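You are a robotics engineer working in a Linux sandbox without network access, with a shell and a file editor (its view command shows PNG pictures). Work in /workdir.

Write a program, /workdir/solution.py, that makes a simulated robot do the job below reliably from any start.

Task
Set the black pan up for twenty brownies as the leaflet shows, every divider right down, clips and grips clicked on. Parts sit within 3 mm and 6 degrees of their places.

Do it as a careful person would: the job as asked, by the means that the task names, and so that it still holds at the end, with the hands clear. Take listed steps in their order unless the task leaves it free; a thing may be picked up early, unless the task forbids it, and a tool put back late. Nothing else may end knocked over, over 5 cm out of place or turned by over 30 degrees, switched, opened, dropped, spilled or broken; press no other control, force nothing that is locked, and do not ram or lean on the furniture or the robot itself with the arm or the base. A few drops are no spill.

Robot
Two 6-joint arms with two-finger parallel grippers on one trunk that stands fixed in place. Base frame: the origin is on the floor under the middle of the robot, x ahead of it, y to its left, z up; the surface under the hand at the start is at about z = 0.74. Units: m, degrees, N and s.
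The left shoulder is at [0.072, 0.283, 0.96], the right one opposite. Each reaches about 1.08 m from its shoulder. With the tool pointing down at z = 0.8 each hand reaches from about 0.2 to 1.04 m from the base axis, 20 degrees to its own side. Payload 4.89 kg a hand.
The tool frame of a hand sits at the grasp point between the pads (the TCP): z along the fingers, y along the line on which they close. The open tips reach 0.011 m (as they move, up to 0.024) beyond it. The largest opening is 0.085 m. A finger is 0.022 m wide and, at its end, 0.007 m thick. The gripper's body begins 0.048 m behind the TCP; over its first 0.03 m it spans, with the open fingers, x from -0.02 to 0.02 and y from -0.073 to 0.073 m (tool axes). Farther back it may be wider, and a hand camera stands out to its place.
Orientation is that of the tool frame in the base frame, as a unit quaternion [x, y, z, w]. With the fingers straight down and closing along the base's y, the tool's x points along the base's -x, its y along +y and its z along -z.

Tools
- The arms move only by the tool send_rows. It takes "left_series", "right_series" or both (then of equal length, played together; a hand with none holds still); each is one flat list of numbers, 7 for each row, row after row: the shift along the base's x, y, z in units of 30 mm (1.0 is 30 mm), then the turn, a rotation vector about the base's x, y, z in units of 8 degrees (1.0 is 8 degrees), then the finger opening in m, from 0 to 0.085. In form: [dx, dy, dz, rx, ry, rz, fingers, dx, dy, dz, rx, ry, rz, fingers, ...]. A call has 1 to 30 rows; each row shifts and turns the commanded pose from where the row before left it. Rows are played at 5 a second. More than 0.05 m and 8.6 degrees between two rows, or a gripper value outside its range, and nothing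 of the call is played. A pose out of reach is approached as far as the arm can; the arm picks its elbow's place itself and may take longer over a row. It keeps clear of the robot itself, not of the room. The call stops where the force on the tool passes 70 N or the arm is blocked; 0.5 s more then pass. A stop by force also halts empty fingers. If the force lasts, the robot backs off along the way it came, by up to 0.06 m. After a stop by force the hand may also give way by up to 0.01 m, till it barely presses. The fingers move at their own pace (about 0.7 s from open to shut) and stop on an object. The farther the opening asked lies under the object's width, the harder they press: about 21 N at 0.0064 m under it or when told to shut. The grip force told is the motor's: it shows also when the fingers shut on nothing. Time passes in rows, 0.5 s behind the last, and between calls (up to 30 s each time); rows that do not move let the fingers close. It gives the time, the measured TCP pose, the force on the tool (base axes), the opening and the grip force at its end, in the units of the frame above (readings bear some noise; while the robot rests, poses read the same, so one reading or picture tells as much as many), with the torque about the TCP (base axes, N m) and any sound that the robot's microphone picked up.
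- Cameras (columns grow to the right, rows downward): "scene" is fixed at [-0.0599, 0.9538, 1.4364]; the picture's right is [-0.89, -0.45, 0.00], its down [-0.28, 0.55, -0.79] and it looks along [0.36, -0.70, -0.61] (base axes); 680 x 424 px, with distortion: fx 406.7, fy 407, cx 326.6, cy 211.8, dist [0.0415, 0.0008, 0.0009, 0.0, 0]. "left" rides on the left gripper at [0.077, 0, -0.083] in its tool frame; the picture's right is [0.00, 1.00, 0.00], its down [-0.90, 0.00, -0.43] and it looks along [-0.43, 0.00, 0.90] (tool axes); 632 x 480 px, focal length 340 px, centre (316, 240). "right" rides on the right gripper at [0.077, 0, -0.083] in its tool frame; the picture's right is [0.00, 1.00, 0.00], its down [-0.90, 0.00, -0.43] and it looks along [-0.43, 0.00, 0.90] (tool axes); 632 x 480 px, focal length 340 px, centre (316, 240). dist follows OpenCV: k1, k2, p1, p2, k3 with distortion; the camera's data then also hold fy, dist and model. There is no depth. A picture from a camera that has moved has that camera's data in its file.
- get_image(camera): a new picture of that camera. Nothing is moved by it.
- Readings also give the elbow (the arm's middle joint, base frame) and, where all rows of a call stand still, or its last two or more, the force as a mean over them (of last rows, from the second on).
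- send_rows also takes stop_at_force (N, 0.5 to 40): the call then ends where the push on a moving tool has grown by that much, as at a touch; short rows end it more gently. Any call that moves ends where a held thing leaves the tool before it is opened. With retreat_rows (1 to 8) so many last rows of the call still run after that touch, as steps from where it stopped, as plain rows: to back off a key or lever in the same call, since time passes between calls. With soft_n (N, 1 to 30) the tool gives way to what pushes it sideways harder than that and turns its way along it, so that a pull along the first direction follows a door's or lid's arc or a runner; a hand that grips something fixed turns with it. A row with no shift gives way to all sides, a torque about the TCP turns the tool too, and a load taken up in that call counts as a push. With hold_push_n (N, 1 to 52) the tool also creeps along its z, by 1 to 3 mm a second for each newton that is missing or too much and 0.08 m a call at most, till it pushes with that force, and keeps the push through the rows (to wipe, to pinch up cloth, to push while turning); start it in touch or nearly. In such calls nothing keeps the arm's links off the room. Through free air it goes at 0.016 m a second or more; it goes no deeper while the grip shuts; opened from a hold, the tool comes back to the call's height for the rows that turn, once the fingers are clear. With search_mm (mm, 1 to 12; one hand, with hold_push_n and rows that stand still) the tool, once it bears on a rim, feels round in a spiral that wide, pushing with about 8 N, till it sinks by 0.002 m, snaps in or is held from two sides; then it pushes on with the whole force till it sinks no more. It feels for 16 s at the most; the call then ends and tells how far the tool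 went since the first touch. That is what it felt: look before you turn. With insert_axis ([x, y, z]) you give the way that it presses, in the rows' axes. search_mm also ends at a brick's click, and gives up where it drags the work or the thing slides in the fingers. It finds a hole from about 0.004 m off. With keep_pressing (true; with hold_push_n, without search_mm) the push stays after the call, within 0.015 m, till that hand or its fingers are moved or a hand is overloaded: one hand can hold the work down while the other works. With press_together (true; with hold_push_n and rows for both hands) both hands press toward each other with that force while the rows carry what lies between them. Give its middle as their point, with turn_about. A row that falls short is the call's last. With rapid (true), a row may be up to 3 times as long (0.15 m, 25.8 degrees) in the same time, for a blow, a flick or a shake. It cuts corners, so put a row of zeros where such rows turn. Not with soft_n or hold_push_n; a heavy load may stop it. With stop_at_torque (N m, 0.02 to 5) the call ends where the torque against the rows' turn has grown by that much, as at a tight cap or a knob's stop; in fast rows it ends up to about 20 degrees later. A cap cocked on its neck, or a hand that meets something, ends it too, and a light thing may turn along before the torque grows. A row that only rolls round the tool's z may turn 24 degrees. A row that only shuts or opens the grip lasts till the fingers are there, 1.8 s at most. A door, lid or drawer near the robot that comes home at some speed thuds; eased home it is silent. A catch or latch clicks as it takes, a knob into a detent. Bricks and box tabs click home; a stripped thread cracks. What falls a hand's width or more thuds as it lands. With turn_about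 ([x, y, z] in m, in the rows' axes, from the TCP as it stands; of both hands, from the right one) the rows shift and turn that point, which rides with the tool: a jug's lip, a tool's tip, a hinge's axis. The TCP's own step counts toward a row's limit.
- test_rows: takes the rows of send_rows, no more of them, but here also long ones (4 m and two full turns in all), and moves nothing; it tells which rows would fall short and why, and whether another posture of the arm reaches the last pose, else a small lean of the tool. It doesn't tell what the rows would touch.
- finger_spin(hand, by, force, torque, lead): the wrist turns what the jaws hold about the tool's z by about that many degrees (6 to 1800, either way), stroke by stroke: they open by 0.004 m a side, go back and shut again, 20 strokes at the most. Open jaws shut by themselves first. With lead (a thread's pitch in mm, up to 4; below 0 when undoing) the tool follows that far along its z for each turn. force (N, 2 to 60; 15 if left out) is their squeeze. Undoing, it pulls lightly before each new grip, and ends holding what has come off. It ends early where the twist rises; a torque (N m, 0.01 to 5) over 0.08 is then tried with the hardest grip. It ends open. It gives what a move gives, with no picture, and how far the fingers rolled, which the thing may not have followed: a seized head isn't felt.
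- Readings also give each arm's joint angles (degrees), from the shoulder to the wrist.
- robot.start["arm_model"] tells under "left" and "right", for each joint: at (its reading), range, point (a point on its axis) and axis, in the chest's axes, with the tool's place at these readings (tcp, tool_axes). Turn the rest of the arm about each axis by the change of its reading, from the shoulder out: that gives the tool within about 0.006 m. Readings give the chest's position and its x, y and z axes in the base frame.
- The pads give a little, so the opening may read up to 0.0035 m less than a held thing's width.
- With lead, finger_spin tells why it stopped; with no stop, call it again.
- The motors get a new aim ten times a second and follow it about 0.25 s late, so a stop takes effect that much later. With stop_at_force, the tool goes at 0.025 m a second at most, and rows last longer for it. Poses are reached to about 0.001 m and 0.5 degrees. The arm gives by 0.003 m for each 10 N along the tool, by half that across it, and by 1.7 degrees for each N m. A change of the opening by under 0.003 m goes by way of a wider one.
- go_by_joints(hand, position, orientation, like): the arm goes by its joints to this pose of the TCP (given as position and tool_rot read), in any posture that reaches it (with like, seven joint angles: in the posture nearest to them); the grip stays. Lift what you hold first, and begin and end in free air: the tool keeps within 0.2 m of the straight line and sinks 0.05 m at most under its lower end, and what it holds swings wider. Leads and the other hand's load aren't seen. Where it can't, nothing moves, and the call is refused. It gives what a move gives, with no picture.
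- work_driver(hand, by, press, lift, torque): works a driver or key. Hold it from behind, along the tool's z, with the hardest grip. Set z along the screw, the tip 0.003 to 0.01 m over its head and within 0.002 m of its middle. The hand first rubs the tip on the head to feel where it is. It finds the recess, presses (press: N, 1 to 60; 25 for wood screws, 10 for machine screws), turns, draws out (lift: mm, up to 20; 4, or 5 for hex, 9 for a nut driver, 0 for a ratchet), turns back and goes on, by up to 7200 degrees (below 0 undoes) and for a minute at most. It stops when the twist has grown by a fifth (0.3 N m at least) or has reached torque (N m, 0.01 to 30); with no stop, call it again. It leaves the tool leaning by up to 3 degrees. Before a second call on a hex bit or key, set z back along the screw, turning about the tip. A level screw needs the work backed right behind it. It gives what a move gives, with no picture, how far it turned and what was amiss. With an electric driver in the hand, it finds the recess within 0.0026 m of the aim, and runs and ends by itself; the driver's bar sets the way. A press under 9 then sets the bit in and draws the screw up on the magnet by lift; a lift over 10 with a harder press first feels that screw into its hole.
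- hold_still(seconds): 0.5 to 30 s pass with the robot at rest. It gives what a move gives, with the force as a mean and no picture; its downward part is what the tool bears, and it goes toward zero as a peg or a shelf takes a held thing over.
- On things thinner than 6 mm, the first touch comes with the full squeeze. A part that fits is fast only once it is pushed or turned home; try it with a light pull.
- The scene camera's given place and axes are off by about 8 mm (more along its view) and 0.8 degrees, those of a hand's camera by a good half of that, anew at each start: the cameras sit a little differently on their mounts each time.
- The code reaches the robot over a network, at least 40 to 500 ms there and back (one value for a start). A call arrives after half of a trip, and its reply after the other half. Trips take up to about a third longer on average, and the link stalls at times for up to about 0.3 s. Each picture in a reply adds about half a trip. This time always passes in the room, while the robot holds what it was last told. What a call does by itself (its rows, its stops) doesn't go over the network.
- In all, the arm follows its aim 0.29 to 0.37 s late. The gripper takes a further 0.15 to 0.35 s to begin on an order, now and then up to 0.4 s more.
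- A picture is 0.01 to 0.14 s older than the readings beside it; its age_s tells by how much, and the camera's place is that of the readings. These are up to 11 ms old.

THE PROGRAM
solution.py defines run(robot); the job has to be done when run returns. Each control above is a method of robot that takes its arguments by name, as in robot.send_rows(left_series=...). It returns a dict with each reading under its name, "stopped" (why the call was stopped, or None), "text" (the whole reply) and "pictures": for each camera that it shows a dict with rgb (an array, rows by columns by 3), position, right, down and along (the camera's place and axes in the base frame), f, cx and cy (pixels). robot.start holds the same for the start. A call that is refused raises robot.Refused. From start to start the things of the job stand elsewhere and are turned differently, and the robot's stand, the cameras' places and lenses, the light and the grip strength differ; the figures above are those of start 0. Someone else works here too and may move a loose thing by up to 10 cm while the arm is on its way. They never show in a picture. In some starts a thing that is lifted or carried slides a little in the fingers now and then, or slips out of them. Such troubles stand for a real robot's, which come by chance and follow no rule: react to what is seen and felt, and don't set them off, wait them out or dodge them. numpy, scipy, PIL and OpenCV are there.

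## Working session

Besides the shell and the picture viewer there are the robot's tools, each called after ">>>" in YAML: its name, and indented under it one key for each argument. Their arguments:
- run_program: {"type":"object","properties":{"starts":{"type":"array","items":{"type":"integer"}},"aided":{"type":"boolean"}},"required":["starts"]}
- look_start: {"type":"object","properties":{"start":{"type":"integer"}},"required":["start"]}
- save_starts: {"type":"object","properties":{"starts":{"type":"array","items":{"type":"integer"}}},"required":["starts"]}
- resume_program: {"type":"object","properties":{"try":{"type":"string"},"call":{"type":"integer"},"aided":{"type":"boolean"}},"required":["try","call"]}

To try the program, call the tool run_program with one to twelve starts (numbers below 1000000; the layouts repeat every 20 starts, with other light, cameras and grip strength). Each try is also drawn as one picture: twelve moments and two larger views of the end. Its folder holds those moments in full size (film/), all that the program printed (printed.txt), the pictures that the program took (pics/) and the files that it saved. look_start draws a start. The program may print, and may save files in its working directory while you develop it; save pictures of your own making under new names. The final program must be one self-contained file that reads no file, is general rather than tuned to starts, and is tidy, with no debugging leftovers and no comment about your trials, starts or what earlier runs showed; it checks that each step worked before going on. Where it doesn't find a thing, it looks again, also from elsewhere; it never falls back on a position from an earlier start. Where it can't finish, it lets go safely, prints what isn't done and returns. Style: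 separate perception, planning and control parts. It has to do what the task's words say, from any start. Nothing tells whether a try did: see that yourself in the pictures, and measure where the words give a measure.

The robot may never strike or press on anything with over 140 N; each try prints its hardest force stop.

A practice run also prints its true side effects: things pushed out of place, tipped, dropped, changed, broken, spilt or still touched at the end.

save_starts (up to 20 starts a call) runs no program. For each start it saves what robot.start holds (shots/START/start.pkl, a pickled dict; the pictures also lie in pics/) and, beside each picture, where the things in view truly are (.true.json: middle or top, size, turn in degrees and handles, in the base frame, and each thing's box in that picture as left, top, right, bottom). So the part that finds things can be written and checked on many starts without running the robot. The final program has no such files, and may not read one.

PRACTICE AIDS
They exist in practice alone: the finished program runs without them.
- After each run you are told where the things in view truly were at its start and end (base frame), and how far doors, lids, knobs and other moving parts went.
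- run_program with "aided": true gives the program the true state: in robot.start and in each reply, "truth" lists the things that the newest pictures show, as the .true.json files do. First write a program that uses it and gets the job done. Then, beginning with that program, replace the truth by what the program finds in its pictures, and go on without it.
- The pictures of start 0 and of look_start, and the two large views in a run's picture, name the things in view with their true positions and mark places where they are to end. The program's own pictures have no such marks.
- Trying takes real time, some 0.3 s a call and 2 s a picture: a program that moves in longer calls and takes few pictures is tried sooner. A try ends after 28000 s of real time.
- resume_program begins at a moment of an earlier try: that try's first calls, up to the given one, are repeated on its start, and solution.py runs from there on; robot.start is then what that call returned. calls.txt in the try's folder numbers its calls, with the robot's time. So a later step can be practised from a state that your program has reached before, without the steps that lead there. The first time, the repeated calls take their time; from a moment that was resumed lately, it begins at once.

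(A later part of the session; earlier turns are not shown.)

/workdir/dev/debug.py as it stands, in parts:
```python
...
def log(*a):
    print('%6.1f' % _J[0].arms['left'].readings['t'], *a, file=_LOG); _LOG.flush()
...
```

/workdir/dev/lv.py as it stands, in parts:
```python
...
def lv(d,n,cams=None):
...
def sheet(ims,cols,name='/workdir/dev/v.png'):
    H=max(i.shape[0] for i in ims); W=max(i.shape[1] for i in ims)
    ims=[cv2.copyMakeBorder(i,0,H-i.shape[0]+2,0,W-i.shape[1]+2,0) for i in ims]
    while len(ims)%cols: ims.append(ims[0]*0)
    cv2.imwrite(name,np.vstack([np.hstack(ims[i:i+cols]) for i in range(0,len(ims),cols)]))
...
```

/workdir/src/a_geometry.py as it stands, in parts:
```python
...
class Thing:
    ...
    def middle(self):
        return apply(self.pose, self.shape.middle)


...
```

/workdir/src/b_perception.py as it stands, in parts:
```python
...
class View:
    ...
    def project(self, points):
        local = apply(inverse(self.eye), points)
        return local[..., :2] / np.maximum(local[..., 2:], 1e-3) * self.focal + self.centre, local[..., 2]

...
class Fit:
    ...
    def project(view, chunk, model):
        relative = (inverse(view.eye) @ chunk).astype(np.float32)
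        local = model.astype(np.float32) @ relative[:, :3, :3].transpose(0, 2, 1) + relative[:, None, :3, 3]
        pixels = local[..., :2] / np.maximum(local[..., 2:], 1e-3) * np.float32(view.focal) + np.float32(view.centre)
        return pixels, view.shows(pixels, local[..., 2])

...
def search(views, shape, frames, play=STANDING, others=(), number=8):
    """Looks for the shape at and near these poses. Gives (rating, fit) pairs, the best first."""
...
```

>>> run_program:
  starts: [5,15,16,17,18,19,4,8]
  aided: true

```text
start 5: the program ran to its end; ended at 338 s after 177 calls; force stops 0; side effects: dp cross3 is still touched; picture: runs/015_start5/film.png
truly, at the start (base frame, m): square-cornered baking pan middle [0.446, 0.125, 0.768], turned -93.0 degrees; lifting insert middle [0.449, 0.552, 0.78], turned 104.0 degrees; long divider middle [0.362, -0.202, 0.768], turned -88.0 degrees; long divider middle [0.395, -0.2, 0.768], turned -88.0 degrees; long divider middle [0.428, -0.199, 0.768], turned -88.0 degrees; short divider middle [0.263, -0.206, 0.768], turned -88.0 degrees; short divider middle [0.296, -0.204, 0.768], turned -88.0 degrees; short divider middle [0.329, -0.203, 0.768], turned -88.0 degrees; rim clip middle [0.283, 0.193, 0.748], turned -77.0 degrees; handle grip middle [0.371, 0.378, 0.749], turned -101.0 degrees; rim clip middle [0.274, 0.077, 0.748], turned -139.0 degrees; handle grip middle [0.266, -0.06, 0.749], turned -100.0 degrees; leaflet middle [0.744, 0.053, 0.873], turned -95.0 degrees; strip holder middle [0.329, -0.203, 0.751], turned -88.0 degrees
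truly, at the end (base frame, m): square-cornered baking pan middle [0.446, 0.125, 0.768], turned -93.0 degrees; lifting insert middle [0.447, 0.127, 0.787], turned 87.0 degrees; long divider middle [0.494, 0.123, 0.789], turned -93.0 degrees; long divider middle [0.447, 0.126, 0.77], turned -94.0 degrees; long divider middle [0.402, 0.129, 0.77], turned -93.0 degrees; short divider middle [0.444, 0.058, 0.839], turned 177.0 degrees; rim clip middle [0.283, 0.193, 0.748], turned -77.0 degrees; handle grip middle [0.371, 0.378, 0.749], turned -101.0 degrees; rim clip middle [0.274, 0.077, 0.748], turned -139.0 degrees; handle grip middle [0.266, -0.06, 0.749], turned -100.0 degrees; leaflet middle [0.744, 0.053, 0.873], turned -95.0 degrees; strip holder middle [0.33, -0.203, 0.751], turned -88.0 degrees
Setback: the short divider does not go in

start 15: the program ran to its end; ended at 531 s after 323 calls; force stops 0; side effects: none; picture: runs/015_start15/film.png
truly, at the start (base frame, m): square-cornered baking pan middle [0.471, 0.185, 0.768], turned -98.0 degrees; lifting insert middle [0.508, 0.542, 0.78], turned -101.0 degrees; long divider middle [0.467, -0.223, 0.768], turned -118.0 degrees; long divider middle [0.496, -0.239, 0.768], turned -118.0 degrees; long divider middle [0.525, -0.254, 0.768], turned -118.0 degrees; short divider middle [0.351, -0.16, 0.768], turned -118.0 degrees; short divider middle [0.38, -0.176, 0.768], turned -118.0 degrees; short divider middle [0.409, -0.191, 0.768], turned -118.0 degrees; short divider middle [0.438, -0.207, 0.768], turned -118.0 degrees; rim clip middle [0.301, 0.176, 0.748], turned 175.0 degrees; handle grip middle [0.282, 0.298, 0.749], turned -90.0 degrees; rim clip middle [0.261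, 0.105, 0.748], turned -164.0 degrees; handle grip middle [0.251, -0.024, 0.749], turned -163.0 degrees; leaflet middle [0.725, 0.105, 0.873], turned -90.0 degrees; strip holder middle [0.438, -0.207, 0.751], turned -118.0 degrees
truly, at the end (base frame, m): square-cornered baking pan middle [0.471, 0.185, 0.768], turned -98.0 degrees; lifting insert middle [0.47, 0.187, 0.787], turned -98.0 degrees; long divider middle [0.425, 0.193, 0.77], turned -98.0 degrees; long divider middle [0.496, -0.236, 0.776], turned -118.0 degrees; long divider middle [0.516, 0.181, 0.77], turned -98.0 degrees; short divider middle [0.461, 0.118, 0.77], turned 173.0 degrees; short divider middle [0.442, -0.034, 0.741], turned -175.0 degrees; short divider middle [0.474, 0.209, 0.77], turned 172.0 degrees; short divider middle [0.48, 0.255, 0.77], turned 172.0 degrees; rim clip middle [0.399, 0.158, 0.76], turned 90.0 degrees; handle grip middle [0.282, 0.298, 0.749], turned -90.0 degrees; rim clip middle [0.261, 0.105, 0.748], turned -164.0 degrees; handle grip middle [0.306, -0.007, 0.749], turned 166.0 degrees; strip holder middle [0.438, -0.207, 0.751], turned -118.0 degrees

start 16: the program ran to its end; ended at 536 s after 319 calls; force stops 0; side effects: none; picture: runs/015_start16/film.png
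truly, at the start (base frame, m): square-cornered baking pan middle [0.486, 0.085, 0.768], turned -92.0 degrees; lifting insert middle [0.469, 0.523, 0.78], turned -126.0 degrees; long divider middle [0.433, -0.231, 0.768], turned -72.0 degrees; long divider middle [0.464, -0.221, 0.768], turned -72.0 degrees; long divider middle [0.496, -0.211, 0.768], turned -72.0 degrees; short divider middle [0.307, -0.271, 0.768], turned -72.0 degrees; short divider middle [0.338, -0.261, 0.768], turned -72.0 degrees; short divider middle [0.37, -0.251, 0.768], turned -72.0 degrees; short divider middle [0.401, -0.241, 0.768], turned -72.0 degrees; rim clip middle [0.257, 0.181, 0.748], turned -2.0 degrees; handle grip middle [0.321, 0.267, 0.749], turned -20.0 degrees; rim clip middle [0.257, 0.008, 0.748], turned 44.0 degrees; handle grip middle [0.261, -0.084, 0.749], turned 109.0 degrees; leaflet middle [0.723, 0.124, 0.873], turned -96.0 degrees; strip holder middle [0.401, -0.241, 0.751], turned -72.0 degrees
truly, at the end (base frame, m): square-cornered baking pan middle [0.486, 0.085, 0.768], turned -92.0 degrees; lifting insert middle [0.487, 0.084, 0.787], turned -92.0 degrees; long divider middle [0.441, -0.121, 0.778], turned -67.0 degrees; long divider middle [0.487, 0.085, 0.77], turned -91.0 degrees; long divider middle [0.441, 0.086, 0.77], turned -92.0 degrees; short divider middle [0.489, 0.153, 0.77], turned -2.0 degrees; short divider middle [0.487, 0.107, 0.77], turned -2.0 degrees; short divider middle [0.487, 0.062, 0.77], turned -2.0 degrees; short divider middle [0.469, -0.186, 0.763], turned -22.0 degrees; rim clip middle [0.257, 0.181, 0.748], turned -2.0 degrees; handle grip middle [0.321, 0.267, 0.749], turned -20.0 degrees; rim clip middle [0.313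, 0.069, 0.748], turned 72.0 degrees; handle grip middle [0.376, -0.085, 0.751], turned -78.0 degrees; strip holder middle [0.401, -0.241, 0.751], turned -72.0 degrees

start 17: the program ran to its end; ended at 146 s after 64 calls; force stops 0; side effects: dp lifter is still touched; picture: runs/015_start17/film.png
truly, at the start (base frame, m): square-cornered baking pan middle [0.573, 0.08, 0.768], turned -92.0 degrees; lifting insert middle [0.545, 0.437, 0.78], turned -117.0 degrees; long divider middle [0.59, -0.271, 0.768], turned -119.0 degrees; long divider middle [0.619, -0.287, 0.768], turned -119.0 degrees; long divider middle [0.648, -0.303, 0.768], turned -119.0 degrees; short divider middle [0.474, -0.208, 0.768], turned -119.0 degrees; short divider middle [0.503, -0.223, 0.768], turned -119.0 degrees; short divider middle [0.532, -0.239, 0.768], turned -119.0 degrees; short divider middle [0.561, -0.255, 0.768], turned -119.0 degrees; rim clip middle [0.438, 0.192, 0.748], turned -82.0 degrees; handle grip middle [0.331, 0.33, 0.749], turned 25.0 degrees; rim clip middle [0.401, 0.037, 0.748], turned 55.0 degrees; handle grip middle [0.383, -0.04, 0.749], turned -70.0 degrees; leaflet middle [0.839, 0.137, 0.873], turned -94.0 degrees; strip holder middle [0.561, -0.255, 0.751], turned -119.0 degrees
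truly, at the end (base frame, m): square-cornered baking pan middle [0.573, 0.08, 0.768], turned -92.0 degrees; lifting insert middle [0.572, 0.079, 0.86], turned -92.0 degrees; long divider middle [0.59, -0.271, 0.768], turned -119.0 degrees; long divider middle [0.619, -0.287, 0.768], turned -119.0 degrees; long divider middle [0.648, -0.303, 0.768], turned -119.0 degrees; short divider middle [0.474, -0.208, 0.768], turned -119.0 degrees; short divider middle [0.503, -0.223, 0.768], turned -119.0 degrees; short divider middle [0.532, -0.239, 0.768], turned -119.0 degrees; short divider middle [0.561, -0.255, 0.768], turned -119.0 degrees; rim clip middle [0.438, 0.192, 0.748], turned -82.0 degrees; handle grip middle [0.331, 0.33, 0.749], turned 25.0 degrees; rim clip middle [0.401, 0.037, 0.748], turned 55.0 degrees; handle grip middle [0.383, -0.04, 0.749], turned -70.0 degrees; leaflet middle [0.839, 0.137, 0.873], turned -94.0 degrees
Setback: the insert does not go in

start 18: the program ran to its end; ended at 537 s after 324 calls; force stops 0; side effects: none; picture: runs/015_start18/film.png
truly, at the start (base frame, m): square-cornered baking pan middle [0.55, 0.154, 0.768], turned -95.0 degrees; lifting insert middle [0.499, 0.533, 0.78], turned 65.0 degrees; long divider middle [0.617, -0.193, 0.768], turned -82.0 degrees; long divider middle [0.649, -0.188, 0.768], turned -82.0 degrees; long divider middle [0.682, -0.183, 0.768], turned -82.0 degrees; short divider middle [0.486, -0.212, 0.768], turned -82.0 degrees; short divider middle [0.519, -0.207, 0.768], turned -82.0 degrees; short divider middle [0.551, -0.202, 0.768], turned -82.0 degrees; short divider middle [0.584, -0.198, 0.768], turned -82.0 degrees; rim clip middle [0.361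, 0.225, 0.748], turned -118.0 degrees; handle grip middle [0.354, 0.297, 0.749], turned -91.0 degrees; rim clip middle [0.356, 0.123, 0.748], turned 93.0 degrees; handle grip middle [0.334, -0.049, 0.749], turned -28.0 degrees; strip holder middle [0.584, -0.198, 0.751], turned -82.0 degrees; leaflet middle [0.831, 0.218, 0.873], turned -96.0 degrees
truly, at the end (base frame, m): square-cornered baking pan middle [0.55, 0.154, 0.768], turned -95.0 degrees; lifting insert middle [0.549, 0.156, 0.787], turned 85.0 degrees; long divider middle [0.504, 0.159, 0.77], turned -95.0 degrees; long divider middle [0.55, 0.156, 0.77], turned -95.0 degrees; long divider middle [0.596, 0.152, 0.77], turned -95.0 degrees; short divider middle [0.555, 0.225, 0.77], turned 175.0 degrees; short divider middle [0.546, 0.105, 0.789], turned 179.0 degrees; short divider middle [0.548, 0.133, 0.77], turned 175.0 degrees; short divider middle [0.544, 0.087, 0.77], turned 175.0 degrees; rim clip middle [0.361, 0.225, 0.748], turned -118.0 degrees; handle grip middle [0.354, 0.297, 0.749], turned -91.0 degrees; rim clip middle [0.508, 0.137, 0.798], turned 92.0 degrees; handle grip middle [0.336, -0.016, 0.749], turned 142.0 degrees; strip holder middle [0.584, -0.198, 0.751], turned -82.0 degrees

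start 19: the program ran to its end; ended at 538 s after 329 calls; force stops 0; side effects: none; picture: runs/015_start19/film.png
truly, at the start (base frame, m): square-cornered baking pan middle [0.464, 0.176, 0.768], turned -101.0 degrees; lifting insert middle [0.439, 0.554, 0.78], turned 39.0 degrees; long divider middle [0.48, -0.195, 0.768], turned -74.0 degrees; long divider middle [0.512, -0.186, 0.768], turned -74.0 degrees; long divider middle [0.544, -0.177, 0.768], turned -74.0 degrees; short divider middle [0.353, -0.23, 0.768], turned -74.0 degrees; short divider middle [0.385, -0.222, 0.768], turned -74.0 degrees; short divider middle [0.417, -0.213, 0.768], turned -74.0 degrees; short divider middle [0.449, -0.204, 0.768], turned -74.0 degrees; rim clip middle [0.249, 0.247, 0.748], turned -96.0 degrees; handle grip middle [0.29, 0.343, 0.749], turned -166.0 degrees; rim clip middle [0.258, 0.062, 0.748], turned 138.0 degrees; handle grip middle [0.259, -0.033, 0.749], turned 9.0 degrees; leaflet middle [0.724, 0.125, 0.873], turned -95.0 degrees; strip holder middle [0.449, -0.204, 0.751], turned -74.0 degrees
truly, at the end (base frame, m): square-cornered baking pan middle [0.464, 0.176, 0.768], turned -101.0 degrees; lifting insert middle [0.464, 0.177, 0.787], turned 78.0 degrees; long divider middle [0.513, 0.044, 0.798], turned 34.0 degrees; long divider middle [0.419, 0.186, 0.77], turned 78.0 degrees; long divider middle [0.464, 0.176, 0.77], turned 78.0 degrees; short divider middle [0.477, 0.245, 0.77], turned -12.0 degrees; short divider middle [0.41, -0.079, 0.754], turned -60.0 degrees; short divider middle [0.459, 0.154, 0.77], turned -11.0 degrees; short divider middle [0.45, 0.109, 0.77], turned -11.0 degrees; rim clip middle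 [0.249, 0.247, 0.748], turned -96.0 degrees; handle grip middle [0.409, 0.335, 0.782], turned -175.0 degrees; rim clip middle [0.274, 0.06, 0.75], turned 105.0 degrees; handle grip middle [0.259, -0.033, 0.749], turned 9.0 degrees; leaflet middle [0.724, 0.125, 0.873], turned -95.0 degrees

start 4: the program ran to its end; ended at 235 s after 116 calls; force stops 0; side effects: dp long1 is still touched; picture: runs/015_start4/film.png
truly, at the start (base frame, m): square-cornered baking pan middle [0.59, 0.146, 0.768], turned -95.0 degrees; lifting insert middle [0.577, 0.445, 0.78], turned 173.0 degrees; long divider middle [0.588, -0.231, 0.768], turned -102.0 degrees; long divider middle [0.621, -0.238, 0.768], turned -102.0 degrees; long divider middle [0.653, -0.245, 0.768], turned -102.0 degrees; short divider middle [0.459, -0.202, 0.768], turned -102.0 degrees; short divider middle [0.492, -0.209, 0.768], turned -102.0 degrees; short divider middle [0.524, -0.216, 0.768], turned -102.0 degrees; short divider middle [0.556, -0.224, 0.768], turned -102.0 degrees; rim clip middle [0.368, 0.081, 0.748], turned -2.0 degrees; handle grip middle [0.348, 0.307, 0.749], turned -86.0 degrees; rim clip middle [0.422, -0.005, 0.748], turned -112.0 degrees; handle grip middle [0.355, -0.078, 0.749], turned 10.0 degrees; strip holder middle [0.556, -0.224, 0.751], turned -102.0 degrees; leaflet middle [0.848, 0.118, 0.873], turned -90.0 degrees
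truly, at the end (base frame, m): square-cornered baking pan middle [0.59, 0.146, 0.768], turned -95.0 degrees; lifting insert middle [0.59, 0.147, 0.787], turned 85.0 degrees; long divider middle [0.571, -0.117, 0.788], turned -108.0 degrees; long divider middle [0.591, 0.146, 0.875], turned -96.0 degrees; long divider middle [0.653, -0.245, 0.768], turned -102.0 degrees; short divider middle [0.459, -0.202, 0.768], turned -102.0 degrees; short divider middle [0.492, -0.209, 0.768], turned -102.0 degrees; short divider middle [0.523, -0.216, 0.768], turned -102.0 degrees; short divider middle [0.557, -0.224, 0.768], turned -102.0 degrees; rim clip middle [0.368, 0.081, 0.748], turned -2.0 degrees; handle grip middle [0.348, 0.307, 0.749], turned -86.0 degrees; rim clip middle [0.422, -0.005, 0.748], turned -112.0 degrees; handle grip middle [0.355, -0.078, 0.749], turned 10.0 degrees; leaflet middle [0.848, 0.118, 0.873], turned -90.0 degrees; strip holder middle [0.556, -0.224, 0.751], turned -102.0 degrees
Setback: the long divider does not go in

start 8: the program ran to its end; ended at 340 s after 177 calls; force stops 0; side effects: dp cross3 is still touched; picture: runs/015_start8/film.png
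truly, at the start (base frame, m): square-cornered baking pan middle [0.475, 0.224, 0.768], turned -81.0 degrees; lifting insert middle [0.429, 0.635, 0.78], turned -123.0 degrees; long divider middle [0.454, -0.115, 0.768], turned -79.0 degrees; long divider middle [0.487, -0.109, 0.768], turned -79.0 degrees; long divider middle [0.519, -0.102, 0.768], turned -79.0 degrees; short divider middle [0.325, -0.141, 0.768], turned -79.0 degrees; short divider middle [0.357, -0.135, 0.768], turned -79.0 degrees; short divider middle [0.39, -0.128, 0.768], turned -79.0 degrees; short divider middle [0.422, -0.122, 0.768], turned -79.0 degrees; rim clip middle [0.259, 0.251, 0.748], turned -120.0 degrees; handle grip middle [0.277, 0.401, 0.749], turned 65.0 degrees; rim clip middle [0.264, 0.13, 0.748], turned -61.0 degrees; handle grip middle [0.246, 0.047, 0.749], turned 87.0 degrees; strip holder middle [0.422, -0.122, 0.751], turned -79.0 degrees; leaflet middle [0.723, 0.181, 0.873], turned -89.0 degrees
truly, at the end (base frame, m): square-cornered baking pan middle [0.475, 0.224, 0.768], turned -81.0 degrees; lifting insert middle [0.475, 0.225, 0.787], turned -81.0 degrees; long divider middle [0.521, 0.231, 0.77], turned -81.0 degrees; long divider middle [0.43, 0.218, 0.77], turned -81.0 degrees; long divider middle [0.488, 0.2, 0.793], turned -77.0 degrees; short divider middle [0.357, -0.135, 0.768], turned -79.0 degrees; short divider middle [0.39, -0.128, 0.768], turned -79.0 degrees; short divider middle [0.485, 0.16, 0.841], turned -171.0 degrees; rim clip middle [0.259, 0.251, 0.748], turned -120.0 degrees; handle grip middle [0.277, 0.401, 0.749], turned 65.0 degrees; rim clip middle [0.264, 0.13, 0.748], turned -61.0 degrees; handle grip middle [0.246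, 0.047, 0.749], turned 87.0 degrees; leaflet middle [0.723, 0.181, 0.873], turned -89.0 degrees; strip holder middle [0.422, -0.122, 0.751], turned -79.0 degrees
Setback: the short divider does not go in
```

```bash
cd /workdir && grep -B7 "does not go in" runs/015_start17/log.txt runs/015_start4/log.txt -h | cut -c1-150; grep -h "natural\|SETBACK" runs/015_*/log.txt | cut -c1-120; cat > dev/t6.py <<'E'
exec(open('/workdir/dev/lv.py').read())
import re
ims=[]
for d in sorted(glob.glob('/workdir/runs/015_*')):
    for l in open(d+'/log.txt'):
        m=re.search(r'DROP (\d+) (.*) share (\S+) pics (\d+) (\d+)',l)
        if m:
            n=int(m[5])-1; v=lv(d,n); t=v.world.things[int(m[1])]
            c=v.project(np.r_[t.middle[:2],0.76])[0].astype(int)
            im=cv2.copyMakeBorder(v.raw[...,::-1],200,200,200,200,0)[c[1]+200-130:c[1]+200+130,c[0]+200-160:c[0]+200+160][::-1,::-1].copy()
            cv2.putText(im,'%s %s %s'%(d.split('start')[1],m[2],m[3]),(3,14),0,0.5,(255,0,0),1); ims.append(im)
sheet(ims,5)
E
python3 dev/t6.py
```

```text
(no output)
```

View /workdir/dev/v.png

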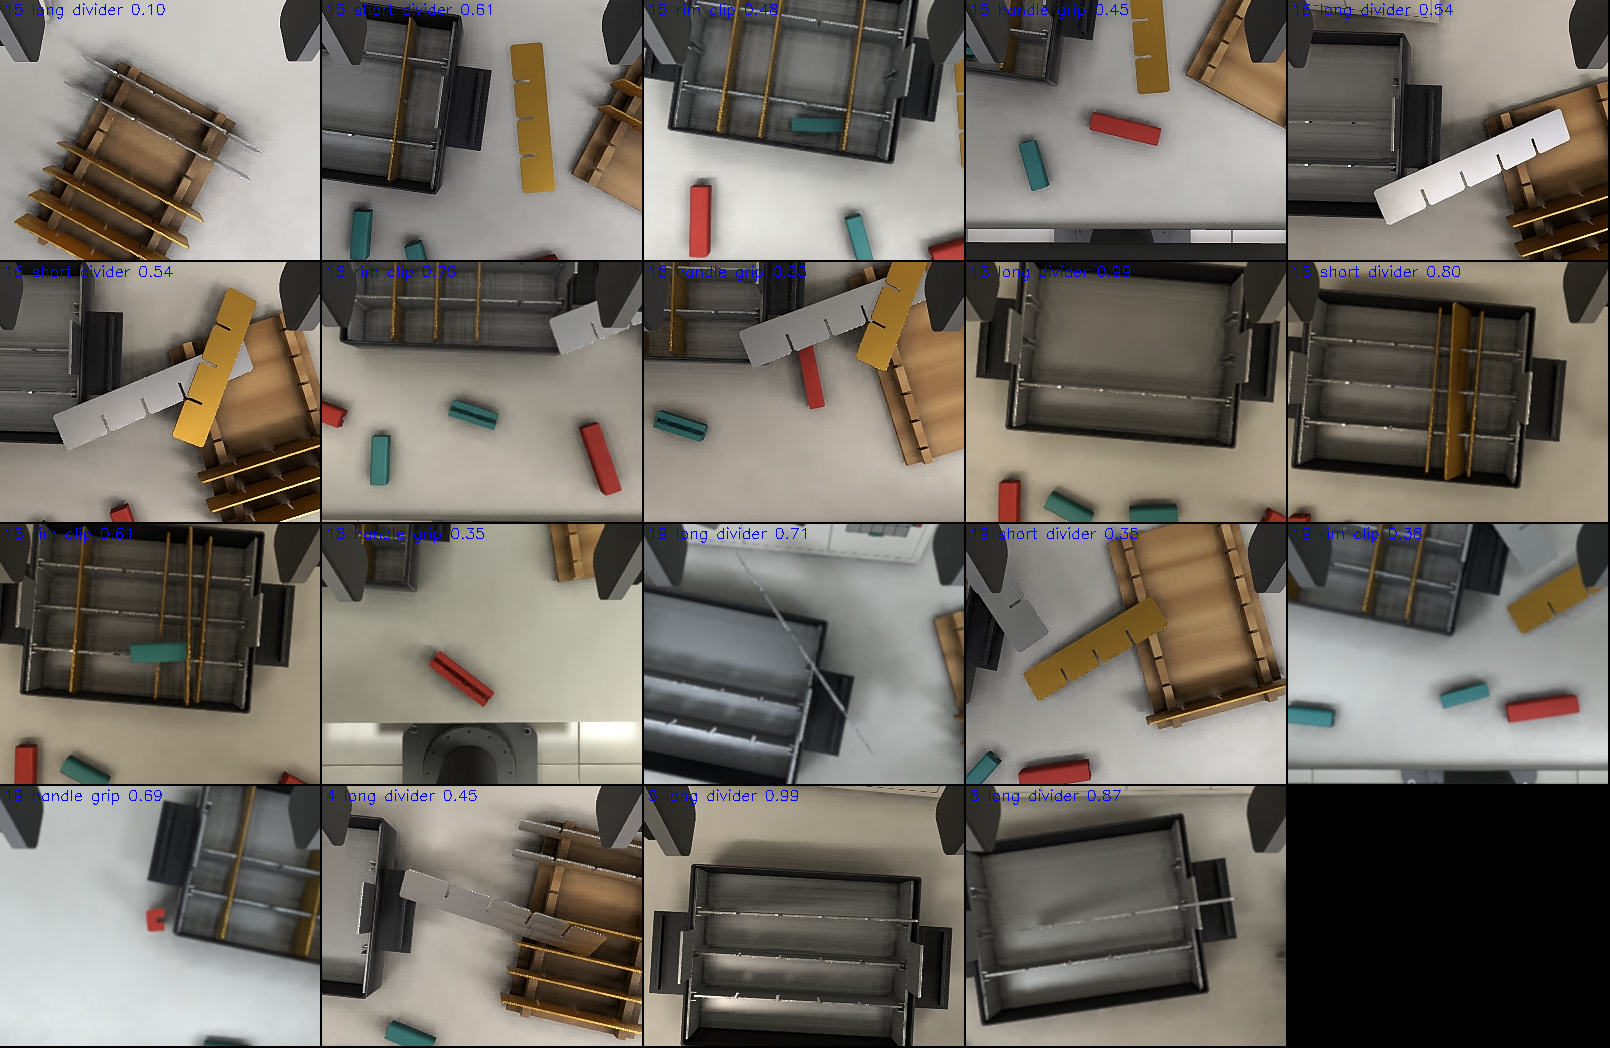

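```bash
cd /workdir && tail -n 14 runs/015_start17/log.txt | cut -c1-150; echo; tail -n 16 runs/015_start4/log.txt | cut -c1-150; echo; grep -h "lean_in" runs/015_*/log.txt | cut -c1-80 | awk '{printf "%s | ", substr($0,10); if (NR%3==0) print ""}'; echo; grep -h "feel 1.5" runs/015_*/log.txt | cut -c12-75 | awk '{printf "%s | ", $0; if (NR%3==0) print ""}'
```

```text
 118.2     settle 4.0s [-0.1  0.  -0.1 -0.2  0.1 -0.1]
 120.8     feel 5 False [-0.3 -0.3  0.1 -0.1  0.1 -0.1] [-0.3, -0.6, -0.3] [0.0, 0.0, 0.0]
 122.3    pic 14 left
 122.3   confirm insert 0.83/58 err [ 0.7 -0.2  0.3] yaw -0.1 tilt 0.4/0
 124.8     feel 15 False [-0.1  0.2  1.  -0.7  0.4  0. ] [-0.5, 0.3, -2.9] [0.31, -0.17, -0.01]
 124.8   held 0.0033 24.1 [ 0.3  0.  -0.1 -0.  -0.1  0. ]
 131.6    pic 15 left
 131.6   confirm pan 1.00/87 err [ 0.7 -0.5  2.3] yaw 0.2 tilt 0.0/0
 136.5     settle 4.9s [ 0.   0.3  0.   0.3 -0.3  0.1]
 139.4     feel 2 False [ 0.4  0.2 -0.8  0.7  0.4  0.2] [-0.4, 0.8, -1.2] [0.0, 0.16, 0.05]
 141.0     feel 1.5 True [1.  6.4 0.1 1.  0.5 0.2] [0.3, 0.5, -0.4] [0.04, 0.12, 0.0]
 143.4     feel 3 True [-0.2 -2.2 -8.9 -1.   0.6  0.2] [-0.6, 0.5, -1.4] [0.03, 0.1, 0.04]
 143.4   lean_in False [-1.7  1.  51.   0.6 -1.  -0.2] 
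 145.7     feel 15 False [ 0.3  0.8  0.8 -0.5 -0.1 -0. ] [-0.2, 0.1, -3.5] [0.36, -0.04, -0.01]

 201.6    pic 22 right
 201.6   refit holder 0.96/169 [-0.1 -0.  -0.  -0.   0.  -0. ] err [ 0.3  0.3 -0. ] yaw -0.4 tilt 0.0/0
 206.0     settle 1.3s [ 0.1 -0.6  0.3 -0.2  0.  -0. ]
 208.7     feel 5 False [-0.2  1.5 -0.3  0.6  0.  -0. ] [0.2, 0.1, -0.3] [0.02, 0.0, 0.03]
 210.4    pic 23 right
 210.4   confirm holder 1.00/56 err [ 0.3  0.3 -0. ] yaw -0.4 tilt 0.0/0
 213.0     feel 15 False [-0.1  0.2  0.6  0.   0.   0. ] [0.0, 0.1, 0.0] [0.01, -0.01, 0.01]
 213.0   held 0.0021 30.4 [ 0.2  0.   0.3  0.  -0.   0. ]
 220.5    pic 24 right
 220.5   confirm pan 1.00/108 err [ 0.1 -0.   2.3] yaw -0.3 tilt 0.0/0
 225.5     settle 5.0s [ 0.5 -0.1 -0.4  0.   0.3 -0.3]
 228.4     feel 2 False [ 0.2 -0.1 -0.2 -0.  -0.4  0.2] [-0.2, -0.1, -0.2] [-0.03, 0.0, -0.03]
 230.4     feel 1.5 True [ 5.8  1.1  0.4 -0.  -0.4  0.2] [0.0, -0.5, -1.1] [0.01, 0.0, -0.02]
 232.5     feel 3 True [-0.  -1.2 -1.6 -0.2  0.7  0.2] [0.1, 0.8, -0.2] [-0.05, 0.02, -0.06]
 232.5   lean_in False [-0.5 -1.  73.6  0.2  0.7 -0.2] 
 235.0     feel 15 False [ 0.3 -0.   0.2  0.   0.   0. ] [0.1, -0.5, -1.2] [-0.02, -0.01, 0.03]

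lean_in True [ 0.   0.3  1.4 -0.1  0.6 -0. ]  | lean_in True [ 1.1 -0.2 -0.  -0.1  0.  -0.1]  | lean_in True [ 1.1 -0.7  4.6 -0.2 -0.2  0.2]  | 
lean_in True [-2.  -0.8  1.5 -0.1  0.7  0.4]  | lean_in True [ 0.2 -0.2  0.1 -0.3  0.1  0.1]  | lean_in True [ 0.6  0.4 -0.1  0.1 -0.1  0.3]  | 
lean_in False [-1.7  1.  51.   0.6 -1.  -0.2]  | lean_in True [-1.5  1.2  1.8  0.2  0.7 -0.1]  | lean_in True [ 1.3 -0.5  3.2  0.   0.  -0. ]  | 
lean_in True [ 0.4 -0.7 -0.  -0.2 -0.  -0.1]  | lean_in True [-1.7 -0.1  1.2 -0.1  0.6  0. ]  | lean_in True [-2.5 -0.5  0.1 -0.1 -0.   0.1]  | 
lean_in True [-0.6 -0.2  4.7 -0.  -0.1 -0. ]  | lean_in True [-1.  -0.2  1.5  0.   0.7 -0.1]  | lean_in False [-0.5 -1.  73.6  0.2  0.7 -0.2]  | 
lean_in True [-2.3 -0.3  1.5  0.1  0.7 -0. ]  | lean_in True [ 2.5 -0.7  0.3  0.   0.1 -0.3]  | lean_in True [ 0.4 -0.1  0.1 -0.2 -0.  -0.1]  | 
lean_in True [-2.3 -0.5  1.1 -0.   0.6  0. ]  | lean_in True [ 3.2 -0.6  0.1 -0.   0.  -0. ]  | lean_in True [ 0.9 -0.7  0.4 -0.  -0.2  0. ]  | 

feel 1.5 True [ 0.3  5.   0.6 -0.1 -0.1 -0.2] [0.0, 0.3, -3.1] [ | feel 1.5 True [ 4.9  0.1  0.6 -0.  -0.1  0.2] [0.9, -1.3, -0.4]  | feel 1.5 True [ 5.1 -0.7 -0.4 -0.3 -0.2 -0. ] [-0.2, -1.8, -0.1] | 
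feel 1.5 True [-0.8  3.5  0.6 -0.2 -0.1  0.1] [0.6, 0.0, -2.7] [ | feel 1.5 True [ 5.8  0.4  0.4  0.2 -0.2  0. ] [-0.4, 0.4, -0.3]  | feel 1.5 True [ 5.6 -0.3 -0.1 -0.   0.2  0.1] [0.1, -0.1, -0.9]  | 
feel 1.5 True [1.  6.4 0.1 1.  0.5 0.2] [0.3, 0.5, -0.4] [0.04,  | feel 1.5 True [-0.3  4.4 -0.1 -0.   0.1 -0. ] [0.7, -0.2, -3.2]  | feel 1.5 True [ 4.3  0.9 -0.4 -0.  -0.1  0.1] [0.4, -0.2, 0.0] [ | 
feel 1.5 True [4.7 0.3 0.7 0.  0.2 0.1] [-0.1, 0.2, 0.7] [-0.01, | feel 1.5 True [-0.3  4.2 -0.3 -0.2  0.1 -0.1] [0.2, 0.7, -3.9] [ | feel 1.5 True [ 3.2 -0.2  0.5  0.2 -0.  -0.2] [-0.4, -0.6, -0.2] | 
feel 1.5 True [ 5.2 -0.1  0.7  0.  -0.   0.2] [1.1, -0.4, 0.8] [ | feel 1.5 True [ 0.2  4.3  0.7 -0.   0.2 -0. ] [0.8, 0.0, -3.4] [ | feel 1.5 True [ 5.8  1.1  0.4 -0.  -0.4  0.2] [0.0, -0.5, -1.1]  | 
feel 1.5 True [ 0.1  3.8 -0.4 -0.   0.1  0. ] [0.1, -0.8, -2.9]  | feel 1.5 True [ 2.5  0.5 -0.2  0.4  0.4  0.3] [0.7, 0.7, -0.2] [ | feel 1.5 True [ 5.2  0.4  0.2 -0.  -0.2  0.1] [0.4, -1.1, 0.1] [ | 
feel 1.5 True [ 0.3  3.7  0.8  0.1  0.1 -0.1] [0.6, -0.1, -3.4]  | feel 1.5 True [ 2.3 -0.   0.6  0.1  0.2 -0.1] [0.4, -1.3, -0.4]  | feel 1.5 True [ 4.6  0.2  0.6 -0.   0.  -0.1] [-0.8, -1.5, -0.2] | 
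```

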